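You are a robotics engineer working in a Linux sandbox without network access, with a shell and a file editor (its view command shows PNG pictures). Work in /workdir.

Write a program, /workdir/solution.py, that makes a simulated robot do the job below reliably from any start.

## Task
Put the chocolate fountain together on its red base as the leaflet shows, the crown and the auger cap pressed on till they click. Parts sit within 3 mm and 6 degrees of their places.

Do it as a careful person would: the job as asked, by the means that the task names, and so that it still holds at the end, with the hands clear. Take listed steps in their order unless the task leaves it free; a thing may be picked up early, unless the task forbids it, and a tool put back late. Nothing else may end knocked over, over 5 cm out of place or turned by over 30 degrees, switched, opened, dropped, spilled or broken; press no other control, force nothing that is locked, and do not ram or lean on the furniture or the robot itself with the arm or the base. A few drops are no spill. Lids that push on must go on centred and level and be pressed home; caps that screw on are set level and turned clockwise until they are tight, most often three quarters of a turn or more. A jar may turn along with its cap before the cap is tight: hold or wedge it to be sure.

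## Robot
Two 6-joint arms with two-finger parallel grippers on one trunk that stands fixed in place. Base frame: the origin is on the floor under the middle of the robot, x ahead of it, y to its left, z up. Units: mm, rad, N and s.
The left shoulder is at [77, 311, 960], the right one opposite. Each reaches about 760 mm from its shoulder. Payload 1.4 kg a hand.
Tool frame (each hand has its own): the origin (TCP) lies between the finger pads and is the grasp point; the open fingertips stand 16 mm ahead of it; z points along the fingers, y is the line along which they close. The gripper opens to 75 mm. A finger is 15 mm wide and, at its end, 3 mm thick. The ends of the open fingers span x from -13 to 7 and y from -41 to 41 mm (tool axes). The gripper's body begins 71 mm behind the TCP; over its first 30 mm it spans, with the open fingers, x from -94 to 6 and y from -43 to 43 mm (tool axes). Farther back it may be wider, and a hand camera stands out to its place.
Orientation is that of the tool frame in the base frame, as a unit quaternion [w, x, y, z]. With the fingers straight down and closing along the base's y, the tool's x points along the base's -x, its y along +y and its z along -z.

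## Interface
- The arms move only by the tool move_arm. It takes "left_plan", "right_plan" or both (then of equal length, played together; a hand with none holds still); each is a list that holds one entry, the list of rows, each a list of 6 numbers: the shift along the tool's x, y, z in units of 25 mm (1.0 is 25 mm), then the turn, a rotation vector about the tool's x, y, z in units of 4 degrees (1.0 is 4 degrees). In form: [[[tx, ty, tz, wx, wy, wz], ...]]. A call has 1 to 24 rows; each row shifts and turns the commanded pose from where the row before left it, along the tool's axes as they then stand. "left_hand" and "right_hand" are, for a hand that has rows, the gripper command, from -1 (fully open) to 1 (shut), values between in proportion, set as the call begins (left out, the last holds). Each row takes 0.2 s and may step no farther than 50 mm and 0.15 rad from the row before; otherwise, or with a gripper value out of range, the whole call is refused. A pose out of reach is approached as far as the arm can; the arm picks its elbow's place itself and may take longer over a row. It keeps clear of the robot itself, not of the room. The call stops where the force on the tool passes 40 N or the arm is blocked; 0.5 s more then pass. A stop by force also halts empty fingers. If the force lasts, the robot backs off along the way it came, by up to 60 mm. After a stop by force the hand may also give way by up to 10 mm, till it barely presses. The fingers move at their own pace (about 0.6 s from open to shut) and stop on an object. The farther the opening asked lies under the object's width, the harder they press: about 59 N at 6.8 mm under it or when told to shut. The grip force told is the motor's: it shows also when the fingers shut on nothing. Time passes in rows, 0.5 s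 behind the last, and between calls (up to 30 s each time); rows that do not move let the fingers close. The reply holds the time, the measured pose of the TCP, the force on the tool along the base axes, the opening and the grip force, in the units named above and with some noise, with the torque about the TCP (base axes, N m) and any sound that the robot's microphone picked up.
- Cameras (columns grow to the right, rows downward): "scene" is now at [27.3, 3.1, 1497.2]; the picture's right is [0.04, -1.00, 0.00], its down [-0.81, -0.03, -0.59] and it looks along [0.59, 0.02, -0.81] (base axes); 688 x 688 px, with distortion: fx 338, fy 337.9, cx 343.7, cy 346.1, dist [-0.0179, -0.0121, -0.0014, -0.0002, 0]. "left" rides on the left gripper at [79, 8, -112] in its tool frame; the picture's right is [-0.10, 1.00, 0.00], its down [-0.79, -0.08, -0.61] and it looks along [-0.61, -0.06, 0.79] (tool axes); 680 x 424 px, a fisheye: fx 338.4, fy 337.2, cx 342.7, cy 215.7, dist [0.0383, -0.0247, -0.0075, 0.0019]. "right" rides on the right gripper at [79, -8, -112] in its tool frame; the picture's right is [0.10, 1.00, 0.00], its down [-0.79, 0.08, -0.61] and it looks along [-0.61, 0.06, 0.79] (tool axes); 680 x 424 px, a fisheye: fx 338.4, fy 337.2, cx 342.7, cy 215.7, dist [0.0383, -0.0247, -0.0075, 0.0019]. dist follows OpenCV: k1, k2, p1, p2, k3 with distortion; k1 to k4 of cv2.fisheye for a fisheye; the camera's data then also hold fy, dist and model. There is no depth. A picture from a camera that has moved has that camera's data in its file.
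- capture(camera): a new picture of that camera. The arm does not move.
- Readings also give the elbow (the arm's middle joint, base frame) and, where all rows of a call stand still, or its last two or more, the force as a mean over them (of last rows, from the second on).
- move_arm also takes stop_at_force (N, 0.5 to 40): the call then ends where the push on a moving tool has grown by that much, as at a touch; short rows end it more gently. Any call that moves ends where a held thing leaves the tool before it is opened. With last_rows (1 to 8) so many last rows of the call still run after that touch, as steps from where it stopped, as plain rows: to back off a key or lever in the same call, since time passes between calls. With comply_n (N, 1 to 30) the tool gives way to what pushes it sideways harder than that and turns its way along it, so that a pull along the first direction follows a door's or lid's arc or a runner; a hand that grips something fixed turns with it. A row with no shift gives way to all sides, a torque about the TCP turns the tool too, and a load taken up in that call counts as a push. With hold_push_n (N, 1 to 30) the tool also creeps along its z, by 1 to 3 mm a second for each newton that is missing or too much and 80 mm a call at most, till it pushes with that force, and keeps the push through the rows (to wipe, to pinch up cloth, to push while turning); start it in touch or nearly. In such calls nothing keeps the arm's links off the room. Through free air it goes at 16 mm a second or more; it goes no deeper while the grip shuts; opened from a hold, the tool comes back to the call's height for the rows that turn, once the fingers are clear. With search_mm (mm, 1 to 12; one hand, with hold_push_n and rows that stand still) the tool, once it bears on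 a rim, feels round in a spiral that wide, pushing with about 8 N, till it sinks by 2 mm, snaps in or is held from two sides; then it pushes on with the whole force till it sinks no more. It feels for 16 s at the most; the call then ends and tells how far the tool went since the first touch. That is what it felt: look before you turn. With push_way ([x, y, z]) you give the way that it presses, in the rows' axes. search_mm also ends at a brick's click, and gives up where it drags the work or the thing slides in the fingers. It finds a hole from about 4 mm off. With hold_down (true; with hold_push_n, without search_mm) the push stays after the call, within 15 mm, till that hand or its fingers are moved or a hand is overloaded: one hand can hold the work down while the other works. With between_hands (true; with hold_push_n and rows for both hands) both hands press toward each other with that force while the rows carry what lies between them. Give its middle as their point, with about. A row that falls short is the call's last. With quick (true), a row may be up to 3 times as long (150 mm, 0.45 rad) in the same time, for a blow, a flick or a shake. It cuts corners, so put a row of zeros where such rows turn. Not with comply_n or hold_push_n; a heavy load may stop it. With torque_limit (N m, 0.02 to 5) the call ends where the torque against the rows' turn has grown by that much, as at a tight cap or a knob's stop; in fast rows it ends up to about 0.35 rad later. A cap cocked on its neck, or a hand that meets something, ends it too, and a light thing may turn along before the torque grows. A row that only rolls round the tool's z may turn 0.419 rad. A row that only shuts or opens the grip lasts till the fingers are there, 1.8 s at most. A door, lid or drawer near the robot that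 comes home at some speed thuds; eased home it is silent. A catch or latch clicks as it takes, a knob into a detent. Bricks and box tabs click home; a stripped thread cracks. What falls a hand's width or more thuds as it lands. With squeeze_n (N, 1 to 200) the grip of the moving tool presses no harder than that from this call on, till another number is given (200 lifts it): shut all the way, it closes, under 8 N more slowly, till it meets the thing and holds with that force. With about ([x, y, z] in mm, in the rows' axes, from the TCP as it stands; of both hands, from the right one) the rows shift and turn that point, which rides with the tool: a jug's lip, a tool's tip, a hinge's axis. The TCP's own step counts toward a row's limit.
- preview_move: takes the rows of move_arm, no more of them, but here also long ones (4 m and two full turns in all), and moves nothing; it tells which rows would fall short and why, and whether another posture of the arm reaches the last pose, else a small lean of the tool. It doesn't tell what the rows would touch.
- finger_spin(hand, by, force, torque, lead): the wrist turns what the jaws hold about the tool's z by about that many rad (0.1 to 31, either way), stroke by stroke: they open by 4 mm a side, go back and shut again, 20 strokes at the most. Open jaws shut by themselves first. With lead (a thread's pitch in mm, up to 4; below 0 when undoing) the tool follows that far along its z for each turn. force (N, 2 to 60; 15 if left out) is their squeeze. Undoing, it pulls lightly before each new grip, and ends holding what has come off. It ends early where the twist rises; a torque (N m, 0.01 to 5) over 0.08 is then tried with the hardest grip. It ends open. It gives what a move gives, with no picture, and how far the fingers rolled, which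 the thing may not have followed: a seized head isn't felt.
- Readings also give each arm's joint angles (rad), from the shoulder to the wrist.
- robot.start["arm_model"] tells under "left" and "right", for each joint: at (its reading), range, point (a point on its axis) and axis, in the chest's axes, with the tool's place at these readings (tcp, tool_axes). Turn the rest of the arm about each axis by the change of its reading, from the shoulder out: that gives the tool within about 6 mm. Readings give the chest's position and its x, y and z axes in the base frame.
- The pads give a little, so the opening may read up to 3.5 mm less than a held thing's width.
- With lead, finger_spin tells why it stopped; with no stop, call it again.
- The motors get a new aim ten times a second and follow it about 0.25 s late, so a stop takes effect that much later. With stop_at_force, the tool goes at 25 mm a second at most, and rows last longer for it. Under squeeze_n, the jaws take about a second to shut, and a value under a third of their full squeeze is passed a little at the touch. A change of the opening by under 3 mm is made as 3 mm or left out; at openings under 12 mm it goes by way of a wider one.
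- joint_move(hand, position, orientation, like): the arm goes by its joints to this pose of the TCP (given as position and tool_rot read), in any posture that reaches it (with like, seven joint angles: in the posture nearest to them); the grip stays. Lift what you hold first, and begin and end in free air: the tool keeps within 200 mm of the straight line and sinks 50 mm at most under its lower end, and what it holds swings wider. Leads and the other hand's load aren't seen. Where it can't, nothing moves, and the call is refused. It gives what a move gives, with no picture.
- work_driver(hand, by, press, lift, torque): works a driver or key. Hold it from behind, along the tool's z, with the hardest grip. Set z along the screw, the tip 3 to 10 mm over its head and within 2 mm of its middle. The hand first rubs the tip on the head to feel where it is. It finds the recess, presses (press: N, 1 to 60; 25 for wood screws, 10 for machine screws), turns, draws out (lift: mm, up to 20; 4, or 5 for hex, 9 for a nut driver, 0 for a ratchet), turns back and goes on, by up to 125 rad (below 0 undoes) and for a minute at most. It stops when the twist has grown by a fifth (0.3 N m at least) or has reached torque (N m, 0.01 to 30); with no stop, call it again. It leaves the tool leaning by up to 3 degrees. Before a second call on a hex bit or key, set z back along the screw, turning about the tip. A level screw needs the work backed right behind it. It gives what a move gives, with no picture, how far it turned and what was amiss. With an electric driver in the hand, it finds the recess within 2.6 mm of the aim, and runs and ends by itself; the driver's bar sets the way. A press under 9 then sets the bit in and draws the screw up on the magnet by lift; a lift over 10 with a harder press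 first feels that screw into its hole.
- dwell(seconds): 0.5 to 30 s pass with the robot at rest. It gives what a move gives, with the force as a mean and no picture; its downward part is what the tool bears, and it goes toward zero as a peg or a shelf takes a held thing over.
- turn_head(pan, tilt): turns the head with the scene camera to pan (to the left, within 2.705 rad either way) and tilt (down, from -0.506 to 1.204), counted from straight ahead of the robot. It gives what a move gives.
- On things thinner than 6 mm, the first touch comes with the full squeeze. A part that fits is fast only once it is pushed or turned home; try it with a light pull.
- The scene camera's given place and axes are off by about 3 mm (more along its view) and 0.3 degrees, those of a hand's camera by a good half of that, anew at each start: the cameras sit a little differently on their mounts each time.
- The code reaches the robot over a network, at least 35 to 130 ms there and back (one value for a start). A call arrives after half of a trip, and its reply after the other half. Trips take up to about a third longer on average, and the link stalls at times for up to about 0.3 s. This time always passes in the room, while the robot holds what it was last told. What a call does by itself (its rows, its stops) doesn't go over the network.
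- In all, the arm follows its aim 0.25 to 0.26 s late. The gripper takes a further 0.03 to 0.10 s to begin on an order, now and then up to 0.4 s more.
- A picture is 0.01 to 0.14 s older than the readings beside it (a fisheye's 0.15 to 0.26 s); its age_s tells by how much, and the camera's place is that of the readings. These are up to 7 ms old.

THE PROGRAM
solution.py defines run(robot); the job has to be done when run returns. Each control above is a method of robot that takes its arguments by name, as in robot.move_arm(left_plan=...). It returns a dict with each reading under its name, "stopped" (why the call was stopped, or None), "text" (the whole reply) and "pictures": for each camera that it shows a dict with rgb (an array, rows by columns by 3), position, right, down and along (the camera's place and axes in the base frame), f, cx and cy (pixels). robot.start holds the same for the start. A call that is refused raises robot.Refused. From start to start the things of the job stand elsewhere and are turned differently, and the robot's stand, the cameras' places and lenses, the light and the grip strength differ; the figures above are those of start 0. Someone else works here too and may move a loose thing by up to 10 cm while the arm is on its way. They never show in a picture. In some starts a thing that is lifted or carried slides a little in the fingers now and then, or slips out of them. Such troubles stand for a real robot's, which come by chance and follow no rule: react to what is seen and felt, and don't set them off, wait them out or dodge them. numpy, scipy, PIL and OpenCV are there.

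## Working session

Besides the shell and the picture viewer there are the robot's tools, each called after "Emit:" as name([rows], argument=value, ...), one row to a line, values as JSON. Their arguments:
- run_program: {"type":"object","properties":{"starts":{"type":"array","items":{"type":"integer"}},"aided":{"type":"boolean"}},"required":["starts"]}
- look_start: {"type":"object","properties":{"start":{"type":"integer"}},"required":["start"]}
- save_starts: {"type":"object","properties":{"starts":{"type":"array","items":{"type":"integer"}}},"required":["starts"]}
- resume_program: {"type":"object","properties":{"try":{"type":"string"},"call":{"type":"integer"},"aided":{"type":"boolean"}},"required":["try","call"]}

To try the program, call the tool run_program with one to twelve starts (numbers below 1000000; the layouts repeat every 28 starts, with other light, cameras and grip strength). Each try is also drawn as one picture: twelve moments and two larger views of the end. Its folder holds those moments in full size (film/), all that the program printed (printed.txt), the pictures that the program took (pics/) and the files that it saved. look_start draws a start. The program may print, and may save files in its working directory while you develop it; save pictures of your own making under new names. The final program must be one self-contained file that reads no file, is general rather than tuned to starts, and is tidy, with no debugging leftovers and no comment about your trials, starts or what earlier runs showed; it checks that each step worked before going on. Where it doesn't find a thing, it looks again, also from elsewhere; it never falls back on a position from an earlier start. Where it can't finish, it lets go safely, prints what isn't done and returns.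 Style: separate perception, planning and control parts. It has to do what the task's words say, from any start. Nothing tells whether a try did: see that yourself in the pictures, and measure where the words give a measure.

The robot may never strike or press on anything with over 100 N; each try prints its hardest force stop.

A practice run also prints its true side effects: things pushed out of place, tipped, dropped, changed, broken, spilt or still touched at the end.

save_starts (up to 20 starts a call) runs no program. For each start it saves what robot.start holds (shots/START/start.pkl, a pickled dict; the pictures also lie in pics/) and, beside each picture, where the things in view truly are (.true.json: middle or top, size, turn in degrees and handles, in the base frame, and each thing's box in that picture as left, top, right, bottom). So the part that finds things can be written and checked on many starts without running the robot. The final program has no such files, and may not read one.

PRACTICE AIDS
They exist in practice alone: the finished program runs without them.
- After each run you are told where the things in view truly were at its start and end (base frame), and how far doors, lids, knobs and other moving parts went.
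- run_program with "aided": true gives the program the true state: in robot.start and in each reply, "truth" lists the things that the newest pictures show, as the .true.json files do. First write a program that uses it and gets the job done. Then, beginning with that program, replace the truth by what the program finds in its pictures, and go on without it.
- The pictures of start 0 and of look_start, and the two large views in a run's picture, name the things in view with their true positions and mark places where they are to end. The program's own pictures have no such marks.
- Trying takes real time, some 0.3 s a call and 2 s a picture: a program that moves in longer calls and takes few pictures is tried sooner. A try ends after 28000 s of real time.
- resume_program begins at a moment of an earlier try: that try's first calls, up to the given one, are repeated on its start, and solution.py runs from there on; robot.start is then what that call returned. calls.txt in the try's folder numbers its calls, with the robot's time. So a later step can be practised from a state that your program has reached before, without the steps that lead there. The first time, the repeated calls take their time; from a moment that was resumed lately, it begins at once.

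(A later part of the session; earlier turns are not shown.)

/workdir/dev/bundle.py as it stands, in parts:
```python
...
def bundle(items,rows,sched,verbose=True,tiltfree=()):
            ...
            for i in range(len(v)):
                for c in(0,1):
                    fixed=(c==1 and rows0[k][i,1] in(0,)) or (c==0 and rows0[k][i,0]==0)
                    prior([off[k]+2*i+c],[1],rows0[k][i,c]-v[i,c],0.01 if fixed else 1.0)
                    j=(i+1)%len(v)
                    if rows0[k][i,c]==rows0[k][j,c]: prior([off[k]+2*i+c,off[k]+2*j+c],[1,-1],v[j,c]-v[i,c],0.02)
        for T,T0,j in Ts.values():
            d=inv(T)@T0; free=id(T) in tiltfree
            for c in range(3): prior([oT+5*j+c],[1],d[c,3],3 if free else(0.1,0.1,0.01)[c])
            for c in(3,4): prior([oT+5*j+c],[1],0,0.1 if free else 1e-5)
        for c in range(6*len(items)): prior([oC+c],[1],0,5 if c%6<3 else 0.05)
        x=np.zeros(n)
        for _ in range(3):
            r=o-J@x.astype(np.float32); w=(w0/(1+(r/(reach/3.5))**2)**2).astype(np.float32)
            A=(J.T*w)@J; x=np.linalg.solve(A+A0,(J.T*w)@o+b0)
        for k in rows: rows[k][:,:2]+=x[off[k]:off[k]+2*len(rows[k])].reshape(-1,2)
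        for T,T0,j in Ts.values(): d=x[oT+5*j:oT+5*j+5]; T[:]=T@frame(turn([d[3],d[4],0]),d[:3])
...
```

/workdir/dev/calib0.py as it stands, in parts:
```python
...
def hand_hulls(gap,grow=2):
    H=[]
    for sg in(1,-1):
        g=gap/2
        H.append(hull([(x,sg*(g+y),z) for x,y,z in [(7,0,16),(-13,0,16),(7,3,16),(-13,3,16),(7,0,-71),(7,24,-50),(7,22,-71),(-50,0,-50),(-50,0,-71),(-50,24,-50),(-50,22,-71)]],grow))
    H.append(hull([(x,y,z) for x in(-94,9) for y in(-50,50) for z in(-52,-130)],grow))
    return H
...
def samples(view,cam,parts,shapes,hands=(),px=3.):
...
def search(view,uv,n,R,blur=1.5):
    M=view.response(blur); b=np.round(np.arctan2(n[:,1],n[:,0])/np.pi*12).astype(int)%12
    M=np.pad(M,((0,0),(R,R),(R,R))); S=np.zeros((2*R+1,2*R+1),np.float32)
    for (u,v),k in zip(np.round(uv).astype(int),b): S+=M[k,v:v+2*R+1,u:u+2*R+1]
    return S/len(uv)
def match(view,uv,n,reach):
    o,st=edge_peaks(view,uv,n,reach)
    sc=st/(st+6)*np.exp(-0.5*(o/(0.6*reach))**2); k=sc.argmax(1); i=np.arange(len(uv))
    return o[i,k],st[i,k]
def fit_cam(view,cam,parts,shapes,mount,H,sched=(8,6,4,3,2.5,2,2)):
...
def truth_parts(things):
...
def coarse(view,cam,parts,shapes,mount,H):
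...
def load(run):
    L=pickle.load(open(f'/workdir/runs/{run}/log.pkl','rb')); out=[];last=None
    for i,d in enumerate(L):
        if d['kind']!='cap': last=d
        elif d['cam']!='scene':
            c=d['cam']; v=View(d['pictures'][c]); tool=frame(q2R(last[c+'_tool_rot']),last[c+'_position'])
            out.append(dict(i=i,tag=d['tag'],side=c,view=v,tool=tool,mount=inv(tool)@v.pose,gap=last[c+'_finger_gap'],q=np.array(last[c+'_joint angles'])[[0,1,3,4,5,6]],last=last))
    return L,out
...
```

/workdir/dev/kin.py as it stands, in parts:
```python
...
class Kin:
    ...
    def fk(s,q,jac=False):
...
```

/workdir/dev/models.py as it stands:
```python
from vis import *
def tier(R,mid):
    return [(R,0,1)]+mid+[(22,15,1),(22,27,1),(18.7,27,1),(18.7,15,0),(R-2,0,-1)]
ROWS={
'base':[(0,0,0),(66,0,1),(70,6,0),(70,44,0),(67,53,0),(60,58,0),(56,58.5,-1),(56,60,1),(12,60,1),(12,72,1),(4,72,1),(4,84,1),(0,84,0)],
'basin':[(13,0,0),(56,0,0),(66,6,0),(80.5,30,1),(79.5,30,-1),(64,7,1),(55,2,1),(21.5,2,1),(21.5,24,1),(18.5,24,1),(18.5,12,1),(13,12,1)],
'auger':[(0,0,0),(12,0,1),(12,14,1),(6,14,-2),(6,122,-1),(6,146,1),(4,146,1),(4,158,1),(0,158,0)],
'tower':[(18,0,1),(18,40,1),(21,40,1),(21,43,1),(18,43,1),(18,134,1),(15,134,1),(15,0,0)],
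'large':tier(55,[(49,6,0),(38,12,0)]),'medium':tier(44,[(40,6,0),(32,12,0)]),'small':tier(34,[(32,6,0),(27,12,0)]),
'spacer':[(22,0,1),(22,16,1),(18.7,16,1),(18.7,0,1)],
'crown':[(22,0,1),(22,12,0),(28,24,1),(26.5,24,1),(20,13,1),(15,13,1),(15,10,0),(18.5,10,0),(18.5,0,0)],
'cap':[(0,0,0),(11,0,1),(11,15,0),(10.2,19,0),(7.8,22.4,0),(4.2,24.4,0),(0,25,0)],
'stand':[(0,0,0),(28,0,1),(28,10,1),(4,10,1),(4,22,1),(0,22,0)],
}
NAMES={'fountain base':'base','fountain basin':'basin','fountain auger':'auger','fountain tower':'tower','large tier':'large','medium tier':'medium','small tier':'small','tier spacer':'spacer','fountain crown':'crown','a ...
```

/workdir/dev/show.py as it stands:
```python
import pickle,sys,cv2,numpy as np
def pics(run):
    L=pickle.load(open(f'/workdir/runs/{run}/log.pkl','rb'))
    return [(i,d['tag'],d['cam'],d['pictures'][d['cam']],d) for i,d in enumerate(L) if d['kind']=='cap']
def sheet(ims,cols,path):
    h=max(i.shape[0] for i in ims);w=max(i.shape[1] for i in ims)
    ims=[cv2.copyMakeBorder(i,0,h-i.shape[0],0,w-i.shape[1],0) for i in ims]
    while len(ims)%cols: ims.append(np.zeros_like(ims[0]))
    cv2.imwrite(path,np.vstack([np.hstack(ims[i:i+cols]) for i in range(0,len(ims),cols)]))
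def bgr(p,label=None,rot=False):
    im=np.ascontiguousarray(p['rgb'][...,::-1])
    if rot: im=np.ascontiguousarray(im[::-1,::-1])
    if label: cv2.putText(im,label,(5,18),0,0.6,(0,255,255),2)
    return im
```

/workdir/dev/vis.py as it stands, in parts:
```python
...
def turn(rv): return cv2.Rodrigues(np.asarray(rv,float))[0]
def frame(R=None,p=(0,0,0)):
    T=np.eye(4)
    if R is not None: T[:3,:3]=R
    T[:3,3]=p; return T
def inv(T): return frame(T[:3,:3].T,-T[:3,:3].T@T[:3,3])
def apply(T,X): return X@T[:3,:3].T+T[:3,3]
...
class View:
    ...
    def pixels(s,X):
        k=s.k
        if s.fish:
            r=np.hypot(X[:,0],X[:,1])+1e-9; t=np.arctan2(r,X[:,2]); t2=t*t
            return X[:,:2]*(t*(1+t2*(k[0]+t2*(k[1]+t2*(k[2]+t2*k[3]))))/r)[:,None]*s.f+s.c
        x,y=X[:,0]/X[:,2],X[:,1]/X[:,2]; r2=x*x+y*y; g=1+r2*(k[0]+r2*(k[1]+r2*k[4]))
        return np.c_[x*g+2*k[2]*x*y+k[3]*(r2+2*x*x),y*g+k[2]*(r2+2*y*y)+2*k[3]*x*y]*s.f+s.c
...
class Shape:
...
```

Emit:
run_program(starts=[0,13], aided=true)

```text
start 0: the program ran to its end; ended at 174 s after 195 calls; force stops 0; side effects: none; picture: runs/006_start0/film.png
truly, at the start (base frame, mm): fountain base middle [582.0, 61.0, 772.0], turned -101.0 degrees; fountain basin middle [559.0, 255.0, 745.0], turned -88.0 degrees; fountain auger middle [600.0, -78.0, 819.0], turned -84.0 degrees; fountain tower middle [480.0, -79.0, 797.0], turned 113.0 degrees; large tier middle [377.0, 243.0, 743.0], turned 34.0 degrees; tier spacer middle [404.0, 116.0, 738.0], turned -105.0 degrees; medium tier middle [545.0, -193.0, 743.0], turned -179.0 degrees; tier spacer middle [338.0, -17.0, 738.0], turned 156.0 degrees; small tier middle [335.0, -162.0, 743.0], turned -55.0 degrees; fountain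 crown middle [442.0, -188.0, 742.0], turned 10.0 degrees; auger cap middle [428.0, -13.0, 742.0], turned -23.0 degrees; pump spring middle [400.0, 433.0, 768.0], turned -90.0 degrees; valve ball middle [400.0, 493.0, 749.0], turned -90.0 degrees; small parts board middle [400.0, 463.0, 742.0], turned -90.0 degrees; green tea towel middle [477.0, -408.0, 747.0], its own corners [[456.0, -319.0, 731.0], [415.0, -375.0, 731.0], [550.0, -487.0, 731.0], [575.0, -361.0, 732.0]], 27% lying open; pump plunger middle [510.0, 413.0, 774.0], turned -90.0 degrees
truly, at the end (base frame, mm): fountain base middle [582.0, 61.0, 772.0], turned -101.0 degrees; fountain basin middle [559.0, 255.0, 745.0], turned -88.0 degrees; fountain auger middle [600.0, -78.0, 819.0], turned -84.0 degrees; fountain tower middle [480.0, -79.0, 797.0], turned 113.0 degrees; large tier middle [377.0, 243.0, 743.0], turned 34.0 degrees; tier spacer middle [404.0, 116.0, 738.0], turned -105.0 degrees; medium tier middle [545.0, -193.0, 743.0], turned -179.0 degrees; tier spacer middle [338.0, -17.0, 738.0], turned 156.0 degrees; small tier middle [335.0, -162.0, 743.0], turned -55.0 degrees; fountain crown middle [442.0, -188.0, 742.0], turned 10.0 degrees; auger cap middle [428.0, -13.0, 742.0], turned -23.0 degrees; pump spring middle [400.0, 433.0, 768.0], turned -90.0 degrees; valve ball middle [400.0, 493.0, 749.0], turned -90.0 degrees; small parts board middle [400.0, 463.0, 742.0], turned -90.0 degrees; pump plunger middle [510.0, 413.0, 774.0], turned -90.0 degrees; green tea towel middle [477.0, -408.0, 747.0], its own corners [[456.0, -319.0, 731.0], [415.0, -375.0, 731.0], [550.0, -487.0, 731.0], [575.0, -361.0, 732.0]], 27% lying open
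.2 0.1] F [-0.9, -0.7, -0.6] gap 75.0 
right t=131.3 cmd [ 351.4 -252.1  997.8] err [ 2.1  0.7 -0.1] [-0.3 -0.   0. ] F [0.9, 1.2, 1.4] gap 75.0 
right t=132.4 cmd [ 351.4 -244.1 1005.8] err [ 0.3 -1.2 -0.4] [-0.2  0.   0. ] F [-1.1, -1.1, 0.3] gap 75.0 
right t=133.4 cmd [ 351.4 -244.1  989.8] err [-0.3 -1.  -0.2] [-0.2  0.4  0. ] F [-0.2, -0.9, -0.3] gap 75.0 
right t=136.7 cmd [416.7  79.3 941.1] err [-1.6 -2.7  0.2] [-0.1  0.3  0.2] F [-1.5, -2.6, 0.4] gap 75.0 
right t=139.0 cmd [ 341.7 -105.   958.1] err [1.2 1.3 1.2] [ 0.3 -0.2 -0. ] F [2.2, 2.4, -0.6] gap 75.0 
right t=140.7 cmd [431.9 -42.5 948.4] err [-2.3 -1.2  0.5] [-0.3 -0.2 -0.2] F [-2.8, -2.0, -0.5] gap 75.0 
right t=142.9 cmd [ 367.  -208.8  994.5] err [-0.3  1.   0. ] [-0.2  0.   0.2] F [-0.3, -0.2, -0.8] gap 75.0 
right t=144.6 cmd [ 355.3 -129.2  949.2] err [ 0.3 -1.7 -0.8] [-0.4  0.3  0.2] F [2.1, 0.3, 0.7] gap 75.0 
right t=145.7 cmd [ 355.3 -121.2  949.2] err [-2.5 -2.2 -2.1] [-0.4  0.4  0.3] F [-0.5, -0.6, -0.3] gap 75.0 
right t=146.8 cmd [ 355.3 -137.2  949.2] err [0.6 1.7 1.1] [-0.  -0.3 -0. ] F [1.5, 1.0, -0.6] gap 75.0 
right t=147.8 cmd [ 355.3 -129.2  957.2] err [-0.5 -1.6 -0.7] [-0.1 -0.1  0.2] F [-1.3, -1.2, -0.2] gap 75.0 
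right t=148.9 cmd [ 355.3 -129.2  941.2] err [ 0.1 -0.6  2.5] [-0.1 -0.3  0.2] F [0.0, -0.5, 0.5] gap 75.0 
right t=150.8 cmd [449.4 -45.  937.4] err [-2.  -2.5 -0.5] [-0.4  0.2  0.4] F [0.4, -1.0, 2.7] gap 75.0 
right t=153.1 cmd [ 456.7 -195.4  949.2] err [-1.4  0.7  0.7] [ 0.2 -0.2  0. ] F [-2.4, -0.3, -0.7] gap 75.0 
right t=154.6 cmd [ 392.3 -182.2  950.3] err [ 1.9 -1.2 -2. ] [ 0.3 -0.   0.1] F [2.0, -0.1, 0.2] gap 75.0 
right t=156.0 cmd [ 339.6 -249.7  958.5] err [2.2 0.8 0.5] [-0.5  0.2  0.1] F [1.5, 0.3, 0.2] gap 75.0 
right t=158.3 cmd [363.2 -63.8 974.2] err [-1.8 -2.6  0.1] [-0.   0.2  0.4] F [-1.3, -1.4, -0.8] gap 75.0 
right t=159.4 cmd [363.2 -55.8 974.2] err [-0.9 -1.8  0.3] [ 0.  -0.   0.4] F [-1.2, -0.9, -0.9] gap 75.0 
right t=160.4 cmd [363.2 -71.8 974.2] err [-0.8  0.4 -0.7] [-0.4  0.2  0.3] F [1.5, 1.0, 1.0] gap 75.0 
right t=161.5 cmd [363.2 -63.8 982.2] err [-0.3 -2.  -0.1] [-0.1 -0.1  0.3] F [-2.4, -2.5, -2.1] gap 75.0 
right t=162.6 cmd [363.2 -63.8 966.2] err [-0.4 -2.   2.9] [-0.1 -0.1  0.3] F [0.4, -0.2, 0.1] gap 75.0 
right t=165.1 cmd [577.2 -19.7 982.5] err [-1.1  0.7  1.5] [-0.3 -0.   0.1] F [3.9, 1.6, 0.7] gap 75.0 
right t=169.3 cmd [ 330. -450. 1000.] err [ 1.4 -0.2 -0.2] [-0.2  0.  -0.2] F [-1.0, 1.2, -0.8] gap 75.0

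start 13: the program ran to its end; ended at 163 s after 195 calls; force stops 0; side effects: none; picture: runs/006_start13/film.png
truly, at the start (base frame, mm): fountain base middle [446.0, 32.0, 772.0], turned -87.0 degrees; fountain basin middle [479.0, 234.0, 745.0], turned -88.0 degrees; fountain auger middle [492.0, -240.0, 819.0], turned -95.0 degrees; fountain tower middle [519.0, -100.0, 797.0], turned 104.0 degrees; large tier middle [312.0, 228.0, 743.0], turned -90.0 degrees; tier spacer middle [311.0, 2.0, 738.0], turned -110.0 degrees; medium tier middle [415.0, -135.0, 743.0], turned -100.0 degrees; tier spacer middle [235.0, 48.0, 738.0], turned 80.0 degrees; small tier middle [265.0, -237.0, 743.0], turned 6.0 degrees; fountain crown middle [292.0, -109.0, 742.0], turned 74.0 degrees; auger cap middle [298.0, 74.0, 742.0], turned -54.0 degrees; pump spring middle [300.0, 383.0, 768.0], turned -90.0 degrees; pump plunger middle [410.0, 363.0, 774.0], turned -90.0 degrees; peg stand middle [492.0, -240.0, 741.0], turned -95.0 degrees; pump barrel middle [500.0, 362.0, 794.0], turned -90.0 degrees; small parts board middle [300.0, 413.0, 742.0], turned -90.0 degrees
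truly, at the end (base frame, mm): fountain base middle [446.0, 32.0, 772.0], turned -87.0 degrees; fountain basin middle [479.0, 234.0, 745.0], turned -88.0 degrees; fountain auger middle [492.0, -240.0, 819.0], turned -95.0 degrees; fountain tower middle [519.0, -100.0, 797.0], turned 104.0 degrees; large tier middle [312.0, 228.0, 743.0], turned -90.0 degrees; tier spacer middle [311.0, 2.0, 738.0], turned -110.0 degrees; medium tier middle [415.0, -135.0, 743.0], turned -100.0 degrees; tier spacer middle [235.0, 48.0, 738.0], turned 80.0 degrees; small tier middle [265.0, -237.0, 743.0], turned 6.0 degrees; fountain crown middle [292.0, -109.0, 742.0], turned 74.0 degrees; auger cap middle [298.0, 74.0, 742.0], turned -54.0 degrees; pump spring middle [300.0, 383.0, 768.0], turned -90.0 degrees; valve ball middle [300.0, 443.0, 749.0], turned -90.0 degrees; green tea towel middle [377.0, -458.0, 747.0], its own corners [[356.0, -369.0, 731.0], [315.0, -425.0, 731.0], [450.0, -537.0, 731.0], [475.0, -411.0, 732.0]], 27% lying open; small parts board middle [300.0, 413.0, 742.0], turned -90.0 degrees; pump plunger middle [410.0, 363.0, 774.0], turned -90.0 degrees
[ 0.  -0.8  1.4] [0.2 0.  0.2] F [-0.7, -1.2, -0.8] gap 74.9 
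right t=121.8 cmd [348.5  42.3 941.1] err [-0.4  1.2 -2.1] [-0.4  0.1  0.1] F [0.7, 0.4, 0.0] gap 74.9 
right t=122.8 cmd [348.5  50.3 949.1] err [ 0.6 -0.5  2.4] [ 0.4 -0.1  0.2] F [-1.3, -3.0, -1.3] gap 74.9 
right t=123.8 cmd [348.5  50.3 933.1] err [ 0.5 -0.4  4.1] [ 0.2 -0.1  0.2] F [-0.2, 1.2, 1.2] gap 74.9 
right t=126.0 cmd [ 300.9 -134.   958.1] err [0.9 3.3 1.1] [ 0.  -0.1 -0.4] F [1.1, 1.4, -0.4] gap 74.9 
right t=127.6 cmd [358.1 -71.5 948.4] err [-1.8  1.5  0.2] [ 0.1 -0.6 -0.4] F [-2.5, -1.0, -0.3] gap 74.9 
right t=129.6 cmd [449.5  47.2 982.2] err [ 0.3 -0.9  1.2] [ 0.4 -0.2 -0. ] F [-3.1, -3.3, -2.6] gap 74.9 
right t=132.6 cmd [ 316.9 -237.8  994.5] err [ 2.4 -0.2 -1. ] [ 0.1 -0.   0. ] F [0.9, 0.2, 1.3] gap 74.9 
right t=135.4 cmd [441.2  29.6 999.1] err [ 0.2 -1.4  1.1] [ 0.2 -0.   0.2] F [-2.2, -2.1, -1.5] gap 74.9 
right t=136.4 cmd [441.2  37.6 999.1] err [-0.1 -0.4  0.1] [ 0.2 -0.   0.2] F [-1.5, -2.8, -1.1] gap 74.9 
right t=137.5 cmd [441.2  21.6 999.1] err [-2.   1.  -3.6] [-0.3  0.1  0.1] F [2.4, 1.8, 0.9] gap 74.9 
right t=138.5 cmd [ 441.2   29.6 1007.1] err [-1.  -2.4  1.6] [ 0.3 -0.4  0.1] F [-1.2, -1.9, -0.8] gap 74.9 
right t=139.5 cmd [441.2  29.6 991.1] err [-0.9 -1.4  2.9] [ 0.2 -0.1  0.2] F [0.4, 0.7, -0.3] gap 74.9 
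right t=141.9 cmd [ 309.5 -158.2  949.2] err [-0.4  1.1  1.7] [ 0.2 -0.3 -0.1] F [1.3, 0.0, -1.2] gap 74.9 
right t=143.5 cmd [369.2 -74.  937.4] err [-2.5 -2.6 -0.4] [0.  0.2 0.3] F [-0.2, -1.3, -0.2] gap 74.9 
right t=145.7 cmd [ 373.8 -224.4  949.2] err [0.4 1.9 0.6] [0.3 0.1 0.1] F [-4.7, 0.7, -2.1] gap 74.9 
right t=147.9 cmd [465.7 -62.1 954.3] err [-0.5 -3.1  0.6] [-0.  -0.  -0.4] F [-1.3, -0.3, -0.3] gap 74.9 
right t=150.1 cmd [ 333.  -211.2  950.3] err [2.  1.3 0.6] [0.7 0.1 0.4] F [1.2, 0.8, 0.9] gap 74.9 
right t=151.2 cmd [ 333.  -203.2  950.3] err [-0.7 -1.6  0.9] [ 0.4  0.1 -0.2] F [-2.0, -1.0, 0.2] gap 74.9 
right t=152.2 cmd [ 333.  -219.2  950.3] err [ 0.3  0.5 -0.6] [ 0.1  0.3 -0.1] F [1.5, 1.5, 0.1] gap 74.9 
right t=153.2 cmd [ 333.  -211.2  958.3] err [-0.7 -1.  -1.5] [ 0.3  0.1 -0. ] F [-0.2, -0.6, -0.9] gap 74.9 
right t=154.2 cmd [ 333.  -211.2  942.3] err [ 0.6 -0.1  2.3] [ 0.4 -0.2 -0.2] F [-0.2, 0.4, 1.2] gap 74.9 
right t=155.6 cmd [ 299.5 -278.7  958.5] err [2.9 1.1 0.1] [-0.3 -0.4 -0. ] F [0.2, 1.0, 0.6] gap 74.9 
right t=158.6 cmd [ 330. -450. 1000.] err [-2.5  1.5 -1.6] [0.4 0.3 0.8] F [0.0, 0.9, -0.4] gap 74.9
```

```bash
cd /workdir/dev; python3 - <<'E'
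import re
s=open('models.py').read()
s=s[:s.index('def tier')]+'''def tier(R,mid):
    return [(R,0,1)]+mid+[(21.4,14.5,1),(21.4,26.8,1),(18.3,26.8,1),(18.3,12.5,0),(R-2,0,-1)]
ROWS={
'base':[(0,0,0),(66,0,1),(70,6,0),(70,44,0),(67,52,0),(60,57,0),(56,58,1),(56,60,1),(12,60,1),(12,72,1),(4,72,1),(4,84,1),(0,84,0)],
'basin':[(13,0,0),(58,0,0),(70,7,0),(80.5,30,1),(79.5,30,-1),(68,8,1),(57,2,1),(21.5,2,1),(21.5,26,1),(18.5,26,1),(18.5,12,1),(13,12,1)],
'auger':[(0,0,0),(12.4,0,1),(12.4,14.4,1),(5.6,14.4,-2),(5.6,122,-1),(5.6,146,1),(3.8,146,1),(3.8,158,1),(0,158,0)],
'tower':[(17.5,0,1),(17.5,41,1),(21,41,1),(21,44,1),(17.5,44,1),(17.5,134,1),(14.9,134,1),(14.9,0,0)],
'large':tier(55,[(49.4,5.7,0),(37.8,11.4,0)]),'medium':tier(44,[(40.2,5.8,0),(32,11.8,0)]),'small':tier(34,[(31.6,5.8,0),(27,12,0)]),
'spacer':[(21.8,0,1),(21.8,15.6,1),(18.6,15.6,1),(18.6,0,1)],
'crown':[(21.5,0,1),(21.5,12,0),(27.8,23.8,1),(25.7,23.8,1),(19.2,13,1),(15,13,1),(15,10,0),(18.3,10,0),(18.3,0,0)],
'cap':[(0,0,0),(10.7,0,1),(10.7,15,0),(10.3,19,0),(8,22.4,0),(4.2,24.4,0),(0,25,0)],
'stand':[(0,0,0),(27.8,0,1),(27.8,9.8,1),(4,9.8,1),(4,22,1),(0,22,0)],
}
'''+s[s.index('NAMES='):]
open('models.py','w').write(s)
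E
cat > calib1.py <<'E'
from calib0 import *
run=sys.argv[1]; st=int(run.split('start')[1])
L,O=load(run); things={}
for d in L:
    for t in d.get('truth',[]): things[(t['name'],tuple(t['centre']))]=t
parts=truth_parts(things.values())
shapes={k:Shape(v) for k,v in ROWS.items()}; cams={}; E={}
for o in O:
    H=hand_hulls(o['gap']); best=(None,0); v=o['view']
    for e in E.get(o['side'],[])[-2:]:
        try:
            c=v.pose@e
            S=samples(v,c,parts,shapes,[(c@inv(o['mount']),H)],px=5)
            M=search(v,np.vstack([s['uv'] for s in S]),np.vstack([s['n'] for s in S]),20,1.5); a,u=np.unravel_index(M.argmax(),M.shape)
            r=fit_cam(v,c@frame(turn([(a-20)/338,-(u-20)/338,0])),parts,shapes,o['mount'],H,(6,4,3,2.5,2,2))
            if r[1]>best[1]: best=r
        except ValueError: pass
    if best[1]<0.55:
        r=coarse(v,v.pose,parts,shapes,o['mount'],H)
        if r[1]>best[1]: best=r
    c,q=best
    if c is None: continue
    if q>0.55: E.setdefault(o['side'],[]).append(inv(v.pose)@c)
    cams[o['i']]=(c,q)
print(run,np.round([v[1] for v in cams.values()],2))
pickle.dump((cams,parts),open(f'/workdir/dev/cams_{run}.pkl','wb'))
E
export OMP_NUM_THREADS=1 OPENBLAS_NUM_THREADS=1; time (python3 calib1.py 006_start0 & python3 calib1.py 006_start13; wait)
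```

```text
006_start13 [0.66 0.66 0.65 0.62 0.65 0.66 0.65 0.64 0.67 0.65 0.7  0.65 0.7  0.64
 0.64 0.65 0.64 0.63 0.67 0.62 0.73 0.67 0.63 0.6  0.61 0.61 0.61 0.71
 0.66 0.73 0.66 0.72 0.72 0.74 0.73 0.7  0.6  0.64 0.64 0.72 0.73 0.73
 0.72 0.71 0.71 0.62 0.77 0.68 0.7  0.75 0.71 0.71 0.7  0.7  0.71 0.67
 0.66 0.63 0.78 0.74 0.74 0.76 0.76 0.74 0.69 0.74 0.62 0.84 0.61 0.62
 0.6  0.62 0.59 0.7  0.7  0.67 0.75 0.58 0.6  0.55 0.64 0.64 0.63 0.64
 0.77 0.67 0.82 0.82 0.83 0.82 0.85 0.82]
006_start0 [0.64 0.67 0.67 0.48 0.71 0.72 0.72 0.71 0.71 0.63 0.56 0.68 0.79 0.64
 0.65 0.65 0.64 0.65 0.7  0.67 0.74 0.73 0.74 0.72 0.71 0.72 0.74 0.66
 0.61 0.6  0.67 0.69 0.7  0.68 0.68 0.7  0.78 0.73 0.68 0.68 0.81 0.8
 0.81 0.8  0.8  0.67 0.69 0.59 0.72 0.75 0.58 0.58 0.61 0.6  0.61 0.74
 0.74 0.77 0.69 0.65 0.63 0.66 0.66 0.65 0.77 0.68 0.73 0.61 0.81 0.82
 0.8  0.81 0.81 0.61 0.69 0.65 0.73 0.69 0.68 0.68 0.71 0.69 0.64 0.76
 0.84 0.81 0.56 0.72 0.73 0.72 0.71 0.57]
real	1m16.791s
user	1m56.037s
sys	0m2.721s
```

```bash
cd /workdir/dev; export OMP_NUM_THREADS=1 OPENBLAS_NUM_THREADS=1; cat > calib2.py <<'E'
from bundle import *
import bundle as B
run=sys.argv[1]
L,O=load(run); cams,parts=pickle.load(open(f'cams_{run}.pkl','rb')); items=[]
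for o in O:
    if o['i'] in cams and cams[o['i']][1]>0.55:
        items.append(dict(o,cam=cams[o['i']][0],parts=parts,hands=lambda cam,o=o,H=hand_hulls(o['gap']):[(cam@inv(o['mount']),H)]))
rows=bundle([it for it in items if it['tag']=='r'],ROWS,(3,2.5,2,2,2),verbose=False)
print([(k,T[:2,3].round(2).tolist()) for k,T in parts])
shapes={k:Shape(v) for k,v in rows.items()}; out=[]
for it in items:
    v=it['view']; cam,q=fit_cam(v,it['cam'],parts,shapes,it['mount'],hand_hulls(it['gap']),(2,2,2))
    S=samples(v,cam,parts,shapes,it['hands'](cam))
    X=np.vstack([s['X'] for s in S]);uv=np.vstack([s['uv'] for s in S]);n=np.vstack([s['n'] for s in S])
    o,st=match(v,uv,n,2); Xc=apply(inv(cam),X)
    J=np.array([((v.pixels(Xc+np.cross(d[3:],Xc)+d[:3])-uv)*n).sum(1)/np.abs(d).sum() for d in np.diag([.01]*3+[1e-4]*3)]).T
    w=st**2/(st**2+16)/(1+(o/.5)**2)**2
    out.append(dict(i=it['i'],tag=it['tag'],side=it['side'],cam=cam,info=(J.T*w)@J,given=v.pose,tool=it['tool'],q=it['q'],last={k:x for k,x in it['last'].items() if k!='pictures'},qual=q))
pickle.dump((out,L[0]['arm_model'],rows,parts),open(f'obs_{run}.pkl','wb'))
E
sed -i 's/(0.1,0.1,0.01)\[c\]/(0.3,0.3,0.01)[c]/' bundle.py
time (python3 calib2.py 006_start0 > o0.txt & python3 calib2.py 006_start13 > o13.txt; wait); cat o0.txt o13.txt
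```

```text
base (0.0,-0.0) (65.9,-0.0) (68.7,3.7) (68.7,41.8)? (65.2,50.2)? (58.8,55.5)? (56.0,57.5) (56.0,57.6) (11.4,57.6) (11.4,70.1) (4.0,70.1) (4.0,83.1) (0.0,83.1)
basin (13.2,-0.0) (58.4,-0.0)? (70.4,7.1) (80.5,29.8) (79.5,29.8)? (67.8,7.5) (59.3,1.7) (21.8,1.7) (21.8,26.9) (20.2,26.9) (20.2,11.8) (13.2,11.8)
auger (0.0,0.0) (12.4,0.0) (12.4,14.1) (4.9,14.1) (4.9,122.0)? (4.9,145.0) (3.1,145.0) (3.1,157.5) (0.0,157.5)
tower (17.5,0.0) (17.5,42.2) (20.8,42.2) (20.8,45.1) (17.4,45.1) (17.4,133.2) (14.6,133.2) (14.6,0.0)
large (54.7,-0.0) (49.7,5.7)? (37.8,11.4)? (21.3,14.9) (21.3,26.7) (18.2,26.7) (18.2,12.5) (53.0,-0.0)?
medium (43.6,-0.0) (40.2,5.7)? (32.2,12.0)? (21.3,14.9) (21.3,26.5) (18.0,26.5) (18.0,12.7) (42.0,-0.0)?
small (33.7,-0.0) (31.7,5.8)? (27.0,12.0)? (21.4,14.7) (21.4,26.3) (18.0,26.3) (18.0,12.6) (32.0,-0.0)?
spacer (21.7,0.0) (21.8,15.0) (18.7,15.0) (18.7,0.0)
crown (21.4,0.0) (21.4,12.2)? (28.0,23.2) (25.3,23.2) (19.3,12.5) (14.9,12.5) (14.9,12.0) (19.5,12.0) (19.5,-0.0)
cap (0.0,0.0) (10.5,0.0) (10.5,15.0)? (10.4,18.6)? (7.9,22.2)? (4.2,24.5)? (0.0,25.0)?
stand (0.0,0.0) (27.7,0.0) (27.7,9.4) (4.0,9.4)? (4.0,22.0)? (0.0,22.0)?
[('base', [582.24, 61.15]), ('basin', [558.81, 255.38]), ('auger', [600.0, -78.26]), ('tower', [479.67, -79.53]), ('large', [376.85, 242.81]), ('spacer', [404.23, 116.1]), ('medium', [544.98, -192.91]), ('spacer', [337.91, -16.82]), ('small', [334.83, -162.26]), ('crown', [441.91, -187.56]), ('cap', [428.27, -12.93]), ('stand', [600.29, -78.17])]
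base (0.0,0.0) (66.0,0.0) (69.1,3.8) (69.1,39.9)? (65.5,50.2) (58.9,55.7)? (56.0,57.6) (56.0,57.7) (11.4,57.7) (11.4,70.4) (3.7,70.4) (3.7,83.2) (0.0,83.2)
basin (13.3,0.0) (58.4,-0.0)? (70.0,6.8)? (79.6,28.4) (79.5,28.4)? (68.0,7.7) (59.4,2.1) (21.8,2.1) (21.8,26.5) (19.7,26.5) (19.7,12.4) (13.3,12.4)
auger (0.0,0.0) (12.6,0.0) (12.6,14.6) (5.0,14.6) (5.0,122.0)? (5.0,145.5) (2.9,145.5) (2.9,157.4) (0.0,157.4)
tower (17.4,0.0) (17.4,41.8) (20.9,41.8) (20.9,44.8) (17.4,44.8) (17.4,132.9) (15.0,132.9) (15.0,0.0)
large (54.7,-0.0) (49.9,5.8)? (37.8,11.4)? (21.3,14.8) (21.3,26.7) (18.2,26.7) (18.2,12.7) (53.0,-0.0)?
medium (43.7,0.0) (40.4,5.8)? (32.1,12.0)? (21.3,14.8) (21.3,26.6) (18.2,26.6) (18.2,12.7) (42.0,0.0)?
small (33.8,-0.0) (31.6,5.8)? (27.0,12.0)? (21.4,14.7) (21.4,26.4) (18.1,26.4) (18.1,12.5)? (32.0,-0.0)?
spacer (21.8,0.0) (21.8,15.2) (18.7,15.2) (18.7,0.0)
crown (21.5,-0.0) (21.5,12.6)? (28.0,23.3) (25.5,23.3) (19.2,12.6) (15.0,12.6) (15.0,12.2) (19.5,12.2) (19.5,-0.0)
cap (0.0,-0.0) (10.6,-0.0) (10.6,15.0)? (10.5,18.5)? (7.9,22.3)? (4.2,24.4)? (0.0,25.0)?
stand (0.0,0.0) (27.8,0.0) (27.8,9.4) (4.0,9.4)? (4.0,22.0)? (0.0,22.0)?
[('base', [445.67, 31.7]), ('basin', [479.11, 234.25]), ('auger', [491.72, -240.02]), ('tower', [519.09, -100.02]), ('large', [311.94, 228.64]), ('spacer', [311.36, 1.69]), ('medium', [415.41, -135.18]), ('spacer', [234.72, 47.63]), ('small', [264.95, -237.23]), ('crown', [291.84, -108.58]), ('cap', [298.23, 73.91]), ('stand', [491.95, -239.78])]
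real	0m24.751s
user	0m45.618s
sys	0m3.051s
```

```bash
cd /workdir/dev; export OMP_NUM_THREADS=1 OPENBLAS_NUM_THREADS=1; cat > errm.py <<'E'
from calib0 import *
from scipy.optimize import least_squares
np.set_printoptions(suppress=True,linewidth=200,precision=2)
def logT(T): return np.r_[T[:3,3],Rotation.from_matrix(T[:3,:3]).as_rotvec()]
def grav(K,q):
    p,R,J,P=K.fk(q,True); A=J[3:].T
    com=[(P[1]+P[2])/2,(P[2]+P[3])/2,(P[3]+P[4])/2,P[5]+R[:,2]*20]; m=[1.3,1.0,.4,1.0]; first=[1,2,3,5]
    t=np.zeros(6)
    for c,mm,f in zip(com,m,first):
        for j in range(f+1): t[j]+=A[j]@np.cross(c-P[j],[0,0,-9.81*mm])/1000
    return t
for run in('006_start0','006_start13'):
  obs,model,rows,parts=pickle.load(open(f'obs_{run}.pkl','rb'))
  L=pickle.load(open(f'/workdir/runs/{run}/log.pkl','rb'))
  for side in('left','right'):
    K=Kin(model[side]); O=[o for o in obs if o['side']==side]
    moves=[(i,d) for i,d in enumerate(L) if d['kind']!='cap']
    for o in O:
        o['g']=grav(K,o['q']); prev=[d for i,d in moves if i<o['i']][-2]
        dq=o['q']-np.array(prev[side+'_joint angles'])[[0,1,3,4,5,6]]; o['dir']=np.clip(dq/0.01,-1,1)
        o['F0']=frame(K.fk(o['q'])[1],K.fk(o['q'])[0]); o['mount']=inv(o['tool'])@o['given']
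        w,V=np.linalg.eigh(np.linalg.inv(np.linalg.inv(o['info'])*1.0+np.diag([.1**2]*3+[3e-4**2]*3))); o['W']=(V*np.sqrt(w))@V.T
    def pred(x,o,use):
        dq=x[:6]*.01745+(x[18:24]*.01745*o['g'] if 'g' in use else 0)+(x[24:30]*.01745*o['dir'] if 'b' in use else 0)
        if 'G' in use: dq=dq+x[30:36]*.01745*np.tanh(o['g']/0.05)
        p,R=K.fk(o['q']+dq); T=frame(R,p)@inv(o['F0'])@o['tool']
        if 'w' in use: T=frame(turn(x[15:18]*.01745),x[12:15])@T
        return T@o['mount']@frame(turn(x[9:12]*.01745),x[6:9])
    sig=np.r_[[3]*6,[2]*3,[.2]*3,[10]*3,[1]*3,[1]*6,[1]*6,[1]*6]
    for use in('','w','g','gb','gbG','gwbG'):
        f=lambda x:np.r_[np.concatenate([o['W']@logT(inv(o['cam'])@pred(x,o,use)) for o in O]),x/sig]
        r=least_squares(f,np.zeros(36),loss='soft_l1',f_scale=2); x=r.x
        E=np.array([logT(inv(o['cam']@inv(o['mount']))@pred(x,o,use)@inv(o['mount'])) for o in O])
        print(run,side,use,'cost %.0f'%r.cost,'med|e|',np.median(np.abs(E[:,:3]),0),np.degrees(np.median(np.abs(E[:,3:]),0)))
        if use in('gbG',): print('   off',x[:6],'cam',x[6:12],'\n   grav',x[18:24],'back',x[24:30],'G',x[30:36],'gtyp',O[0]['g'])
E
time python3 errm.py
```

```text
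006_start0 left  cost 4064 med|e| [1.89 1.6  2.04] [0.19 0.09 0.1 ]
006_start0 left w cost 1109 med|e| [0.27 0.66 0.26] [0.08 0.06 0.09]
006_start0 left g cost 2820 med|e| [1.21 1.23 1.41] [0.15 0.21 0.08]
006_start0 left gb cost 2648 med|e| [1.39 1.29 1.56] [0.15 0.24 0.07]
006_start0 left gbG cost 2592 med|e| [1.38 1.01 1.63] [0.1  0.22 0.06]
   off [ -0.49   2.86 -10.58   7.8    0.12  -0.83] cam [ 5.96  1.39 10.74 -0.8   0.1   0.03] 
   grav [ 0.   -0.12  1.69 -0.56 -0.96  0.  ] back [-0.2  -0.01  0.01 -0.03 -0.1  -0.11] G [-0.    0.29 -0.61 -1.73  0.26  0.  ] gtyp [0.   3.81 5.52 1.06 0.06 0.  ]
006_start0 left gwbG cost 740 med|e| [0.15 0.22 0.17] [0.04 0.04 0.03]
006_start0 right  cost 2331 med|e| [1.61 0.96 1.58] [0.09 0.21 0.15]
006_start0 right w cost 870 med|e| [0.41 0.53 0.43] [0.08 0.12 0.09]
006_start0 right g cost 1387 med|e| [0.92 1.   0.68] [0.12 0.09 0.12]
006_start0 right gb cost 1146 med|e| [0.66 0.66 0.64] [0.07 0.11 0.12]
006_start0 right gbG cost 1123 med|e| [0.69 0.65 0.56] [0.11 0.11 0.13]
   off [ 0.36 -2.05  5.57 -2.79  0.29 -0.75] cam [ 4.47 -0.11 -1.25 -0.36 -0.37 -0.57] 
   grav [-0.    0.12 -0.83  1.01  0.63 -0.  ] back [-0.15 -0.04 -0.04 -0.05 -0.05 -0.04] G [ 0.   -0.22  0.47 -0.27  0.13 -0.  ] gtyp [0.   8.7  5.23 0.53 0.09 0.  ]
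006_start0 right gwbG cost 369 med|e| [0.28 0.31 0.22] [0.06 0.04 0.02]
006_start13 left  cost 1295 med|e| [0.73 0.76 0.66] [0.06 0.15 0.09]
006_start13 left w cost 946 med|e| [0.33 0.59 0.44] [0.07 0.06 0.11]
006_start13 left g cost 1176 med|e| [0.55 0.79 0.43] [0.04 0.11 0.1 ]
006_start13 left gb cost 785 med|e| [0.57 0.58 0.41] [0.04 0.12 0.06]
006_start13 left gbG cost 718 med|e| [0.58 0.41 0.46] [0.06 0.11 0.07]
   off [ 0.81 -0.62  1.56 -8.76  1.05 -4.78] cam [-2.38 -0.16 -1.66 -0.29  0.39  0.46] 
   grav [ 0.    0.04 -0.28  0.72  0.05  0.  ] back [-0.19 -0.01 -0.01 -0.02 -0.05 -0.08] G [ 0.   -0.07  0.17  8.06  0.19  0.  ] gtyp [ 0.    2.62  5.58  1.04  0.08 -0.  ]
006_start13 left gwbG cost 393 med|e| [0.14 0.33 0.25] [0.05 0.03 0.03]
006_start13 right  cost 1668 med|e| [0.72 0.68 1.03] [0.15 0.15 0.14]
006_start13 right w cost 955 med|e| [0.46 0.55 0.24] [0.07 0.08 0.11]
006_start13 right g cost 1499 med|e| [0.9  0.55 0.71] [0.11 0.21 0.12]
006_start13 right gb cost 1287 med|e| [0.81 0.5  0.69] [0.11 0.19 0.13]
006_start13 right gbG cost 1255 med|e| [0.78 0.38 0.69] [0.09 0.19 0.13]
   off [-0.02  0.81 -1.58  1.8   0.87 -1.45] cam [ 0.95  0.56  5.86 -0.6  -0.38 -0.41] 
   grav [ 0.   -0.01  0.22  0.28  0.11  0.  ] back [-0.16 -0.   -0.01 -0.02 -0.05 -0.03] G [-0.    0.09 -0.17 -0.58  0.18  0.  ] gtyp [ 0.    5.7   5.11  0.41 -0.02 -0.  ]
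006_start13 right gwbG cost 570 med|e| [0.22 0.24 0.21] [0.04 0.04 0.04]
real	2m25.860s
user	2m25.503s
sys	0m0.133s
```

```bash
cd /workdir/dev; export OMP_NUM_THREADS=1 OPENBLAS_NUM_THREADS=1; python3 - <<'E'
s=open('errm.py').read()
s=s.replace("for use in('','w','g','gb','gbG','gwbG'):","for use in('wb','gwb','gtb'):").replace("if use in('gbG',)","if use in('gwb','gtb')").replace("'G',x[30:36],'gtyp',O[0]['g']","'w',x[12:18]").replace("        return T@o['mount']","        if 't' in use: T=frame(None,x[12:15])@T\n        return T@o['mount']").replace("loss='soft_l1',f_scale=2","loss='soft_l1',f_scale=2,max_nfev=15")
open('errm.py','w').write(s)
E
time python3 errm.py
```

```text
006_start0 left wb cost 1461 med|e| [0.45 0.39 0.48] [0.11 0.09 0.1 ]
006_start0 left gwb cost 9341 med|e| [7.44 1.19 5.07] [0.83 1.49 0.38]
   off [-0.2   0.01  0.13  0.62  0.23 -0.27] cam [ 0.08  0.11  0.03 -0.4   0.08  0.2 ] 
   grav [ 0.   -0.15  0.58  0.19 -0.2   0.  ] back [-0.28  0.02 -0.11  0.03  0.19 -0.14] w [ 0.07  0.04  0.11 -0.13  0.63 -0.14]
006_start0 left gtb cost 3946 med|e| [1.79 2.29 2.07] [0.27 0.16 0.11]
   off [-0.44  3.92 -0.08  3.99  0.14 -1.48] cam [ 1.11  1.78  2.29 -0.74  0.67 -0.27] 
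   grav [ 0.   -0.16 -0.33  0.93 -1.67 -0.  ] back [-0.28  0.01 -0.06 -0.03 -0.11 -0.19] w [ 2.87 -0.22  0.6  -0.    0.    0.  ]
006_start0 right wb cost 566 med|e| [0.39 0.33 0.37] [0.06 0.11 0.04]
006_start0 right gwb cost 418 med|e| [0.35 0.3  0.23] [0.05 0.04 0.03]
   off [-0.2   0.38  0.26 -2.81  0.51 -0.88] cam [-0.37  0.25  1.21 -0.34 -0.03 -0.06] 
   grav [ 0.    0.04 -0.02  0.4   0.87 -0.  ] back [-0.14 -0.02 -0.01 -0.02 -0.04 -0.04] w [ 0.21 -0.39 -0.75  0.03 -0.84  0.42]
006_start0 right gtb cost 721 med|e| [0.7  0.45 0.4 ] [0.06 0.1  0.09]
   off [ 0.27 -0.25  1.09 -2.77  0.59 -1.4 ] cam [ 1.26  0.47  1.71 -0.42 -0.46  0.08] 
   grav [ 0.    0.04 -0.21  0.71  0.64 -0.  ] back [-0.12 -0.03 -0.02 -0.02 -0.03 -0.03] w [-11.36  -1.02   0.28   0.     0.    -0.  ]
006_start13 left wb cost 532 med|e| [0.34 0.4  0.41] [0.06 0.06 0.04]
006_start13 left gwb cost 634 med|e| [0.36 0.34 0.35] [0.05 0.07 0.04]
   off [-0.35  0.12  0.02 -0.73  1.03 -4.36] cam [ 1.51 -0.9  -1.18 -0.22 -0.25  0.69] 
   grav [-0.    0.03 -0.    0.46  0.37  0.  ] back [-0.2  -0.01 -0.   -0.02 -0.1  -0.09] w [ 0.19 -0.22 -0.26  0.06 -0.52 -0.85]
006_start13 left gtb cost 936 med|e| [0.75 0.32 0.57] [0.07 0.15 0.06]
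   off [ 0.72 -0.69 -0.04 -0.43  1.02 -3.13] cam [ 0.54 -0.31 -0.76 -0.1  -0.69  1.81] 
   grav [-0.    0.03  0.03  0.41  0.37  0.  ] back [-0.2   0.01  0.   -0.02 -0.09 -0.1 ] w [-0.23  0.45 -0.01  0.    0.   -0.  ]
006_start13 right wb cost 689 med|e| [0.33 0.27 0.25] [0.07 0.08 0.05]
006_start13 right gwb cost 588 med|e| [0.21 0.28 0.19] [0.04 0.05 0.04]
   off [-3.79  0.5   0.05  1.31  0.71 -1.08] cam [ 0.63  2.36  3.01 -0.11 -0.04 -0.11] 
   grav [-0.    0.04 -0.03  0.33  0.95  0.  ] back [-0.14 -0.01 -0.01 -0.02 -0.06 -0.03] w [ 6.9  -1.27 -7.28  0.08 -1.36  3.91]
006_start13 right gtb cost 1089 med|e| [0.71 0.44 0.5 ] [0.11 0.18 0.13]
   off [ 0.13 -0.16  1.02  1.22  0.91 -1.25] cam [ 1.68  0.81  2.72 -0.48 -0.37 -0.45] 
   grav [ 0.    0.03 -0.19  0.43  0.71 -0.  ] back [-0.16 -0.   -0.   -0.02 -0.05 -0.03] w [ 5.51  2.18 -2.36 -0.   -0.    0.  ]
real	0m48.720s
user	0m48.346s
sys	0m0.170s
```

```bash
cd /workdir/dev; export OMP_NUM_THREADS=1 OPENBLAS_NUM_THREADS=1; python3 - <<'E'
s=open('errm.py').read()
a=s.index("    for use in(")
s=s[:a]+'''    for use in('gwb','gtb','gwbG'):
        f=lambda x:np.array([o['W']@logT(inv(o['cam'])@pred(x,o,use)) for o in O])
        x=np.zeros(36)
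        for it in range(3):
            r=f(x); J=np.array([(f(x+1e-3*d)-r)/1e-3 for d in np.eye(36)]).transpose(1,2,0); d=np.zeros(36)
            for k in range(6):
                w=1/(1+((r+J@d)**2).sum(1)/20) if it+k else np.ones(len(r))
                A=np.einsum('n,nij,nik->jk',w,J,J)+np.diag(sig**-2.); d=-np.linalg.solve(A,np.einsum('n,nij,ni->j',w,J,r)+x/sig**2)
            x=x+d
        E=np.array([logT(inv(o['cam']@inv(o['mount']))@pred(x,o,use)@inv(o['mount'])) for o in O])
        print(run,side,use,'chi %.1f'%np.median((f(x)**2).sum(1)),'med|e|',np.median(np.abs(E[:,:3]),0),np.degrees(np.median(np.abs(E[:,3:]),0)))
        if use in('gwb',): print('   off',x[:6],'cam',x[6:12],'\\n   grav',x[18:24],'back',x[24:30],'w',x[12:18])
'''
s=s.replace("T=frame(turn(x[15:18]*.01745),x[12:15])@T","T=frame(None,K.pt[0])@frame(turn(x[15:18]*.01745),x[12:15])@frame(None,-K.pt[0])@T").replace("[10]*3","[20]*3")
open('errm.py','w').write(s)
E
time python3 errm.py
```

```text
006_start0 left gwb chi 10.6 med|e| [0.15 0.23 0.17] [0.06 0.04 0.03]
   off [-0.05  0.44 -0.75  5.78 -0.27 -0.32] cam [ 0.96  1.25  0.51 -0.37  0.09  0.04] 
   grav [0.   0.04 0.12 0.26 1.17 0.  ] back [-0.14 -0.02 -0.   -0.   -0.05 -0.05] w [22.03  0.2  -8.5  -0.05 -1.09  0.  ]
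006_start0 left gtb chi 36.7 med|e| [0.32 0.34 0.3 ] [0.11 0.07 0.08]
006_start0 left gwbG chi 8.5 med|e| [0.16 0.23 0.17] [0.04 0.04 0.04]
006_start0 right gwb chi 8.2 med|e| [0.3  0.27 0.16] [0.05 0.04 0.02]
   off [ 0.23  0.3   0.96 -2.68  0.48 -0.84] cam [-0.17  0.33  0.95 -0.32 -0.04 -0.05] 
   grav [ 0.    0.05 -0.17  0.52  0.97  0.  ] back [-0.14 -0.02 -0.02 -0.01 -0.04 -0.03] w [-10.16  -0.58  -1.5    0.04  -0.95   0.03]
006_start0 right gtb chi 34.2 med|e| [0.63 0.41 0.22] [0.07 0.09 0.1 ]
006_start0 right gwbG chi 8.4 med|e| [0.28 0.26 0.19] [0.05 0.04 0.02]
006_start13 left gwb chi 11.3 med|e| [0.16 0.28 0.25] [0.05 0.04 0.04]
   off [ 0.39  0.17  0.35 -0.4   1.13 -5.14] cam [ 1.17 -0.23 -2.14 -0.14  0.07  0.05] 
   grav [ 0.    0.04 -0.11  0.5   0.96 -0.  ] back [-0.17  0.   -0.   -0.01 -0.06 -0.05] w [-3.48 -4.06 -2.74 -0.14 -0.85 -0.04]
006_start13 left gtb chi 21.8 med|e| [0.26 0.34 0.39] [0.07 0.07 0.06]
006_start13 left gwbG chi 10.9 med|e| [0.13 0.29 0.27] [0.05 0.03 0.03]
006_start13 right gwb chi 13.0 med|e| [0.24 0.23 0.17] [0.04 0.04 0.03]
   off [ 0.12  0.46  0.43  0.99  0.73 -1.08] cam [ 0.69  1.92  2.89 -0.17 -0.05 -0.1 ] 
   grav [ 0.    0.04 -0.04  0.33  0.99  0.  ] back [-0.14 -0.01 -0.01 -0.01 -0.04 -0.02] w [ 5.84  1.73 -4.33  0.05 -1.27  0.01]
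006_start13 right gtb chi 59.6 med|e| [0.51 0.57 0.34] [0.13 0.15 0.14]
006_start13 right gwbG chi 11.6 med|e| [0.25 0.24 0.16] [0.03 0.04 0.03]
real	0m12.784s
user	0m12.522s
sys	0m0.151s
```

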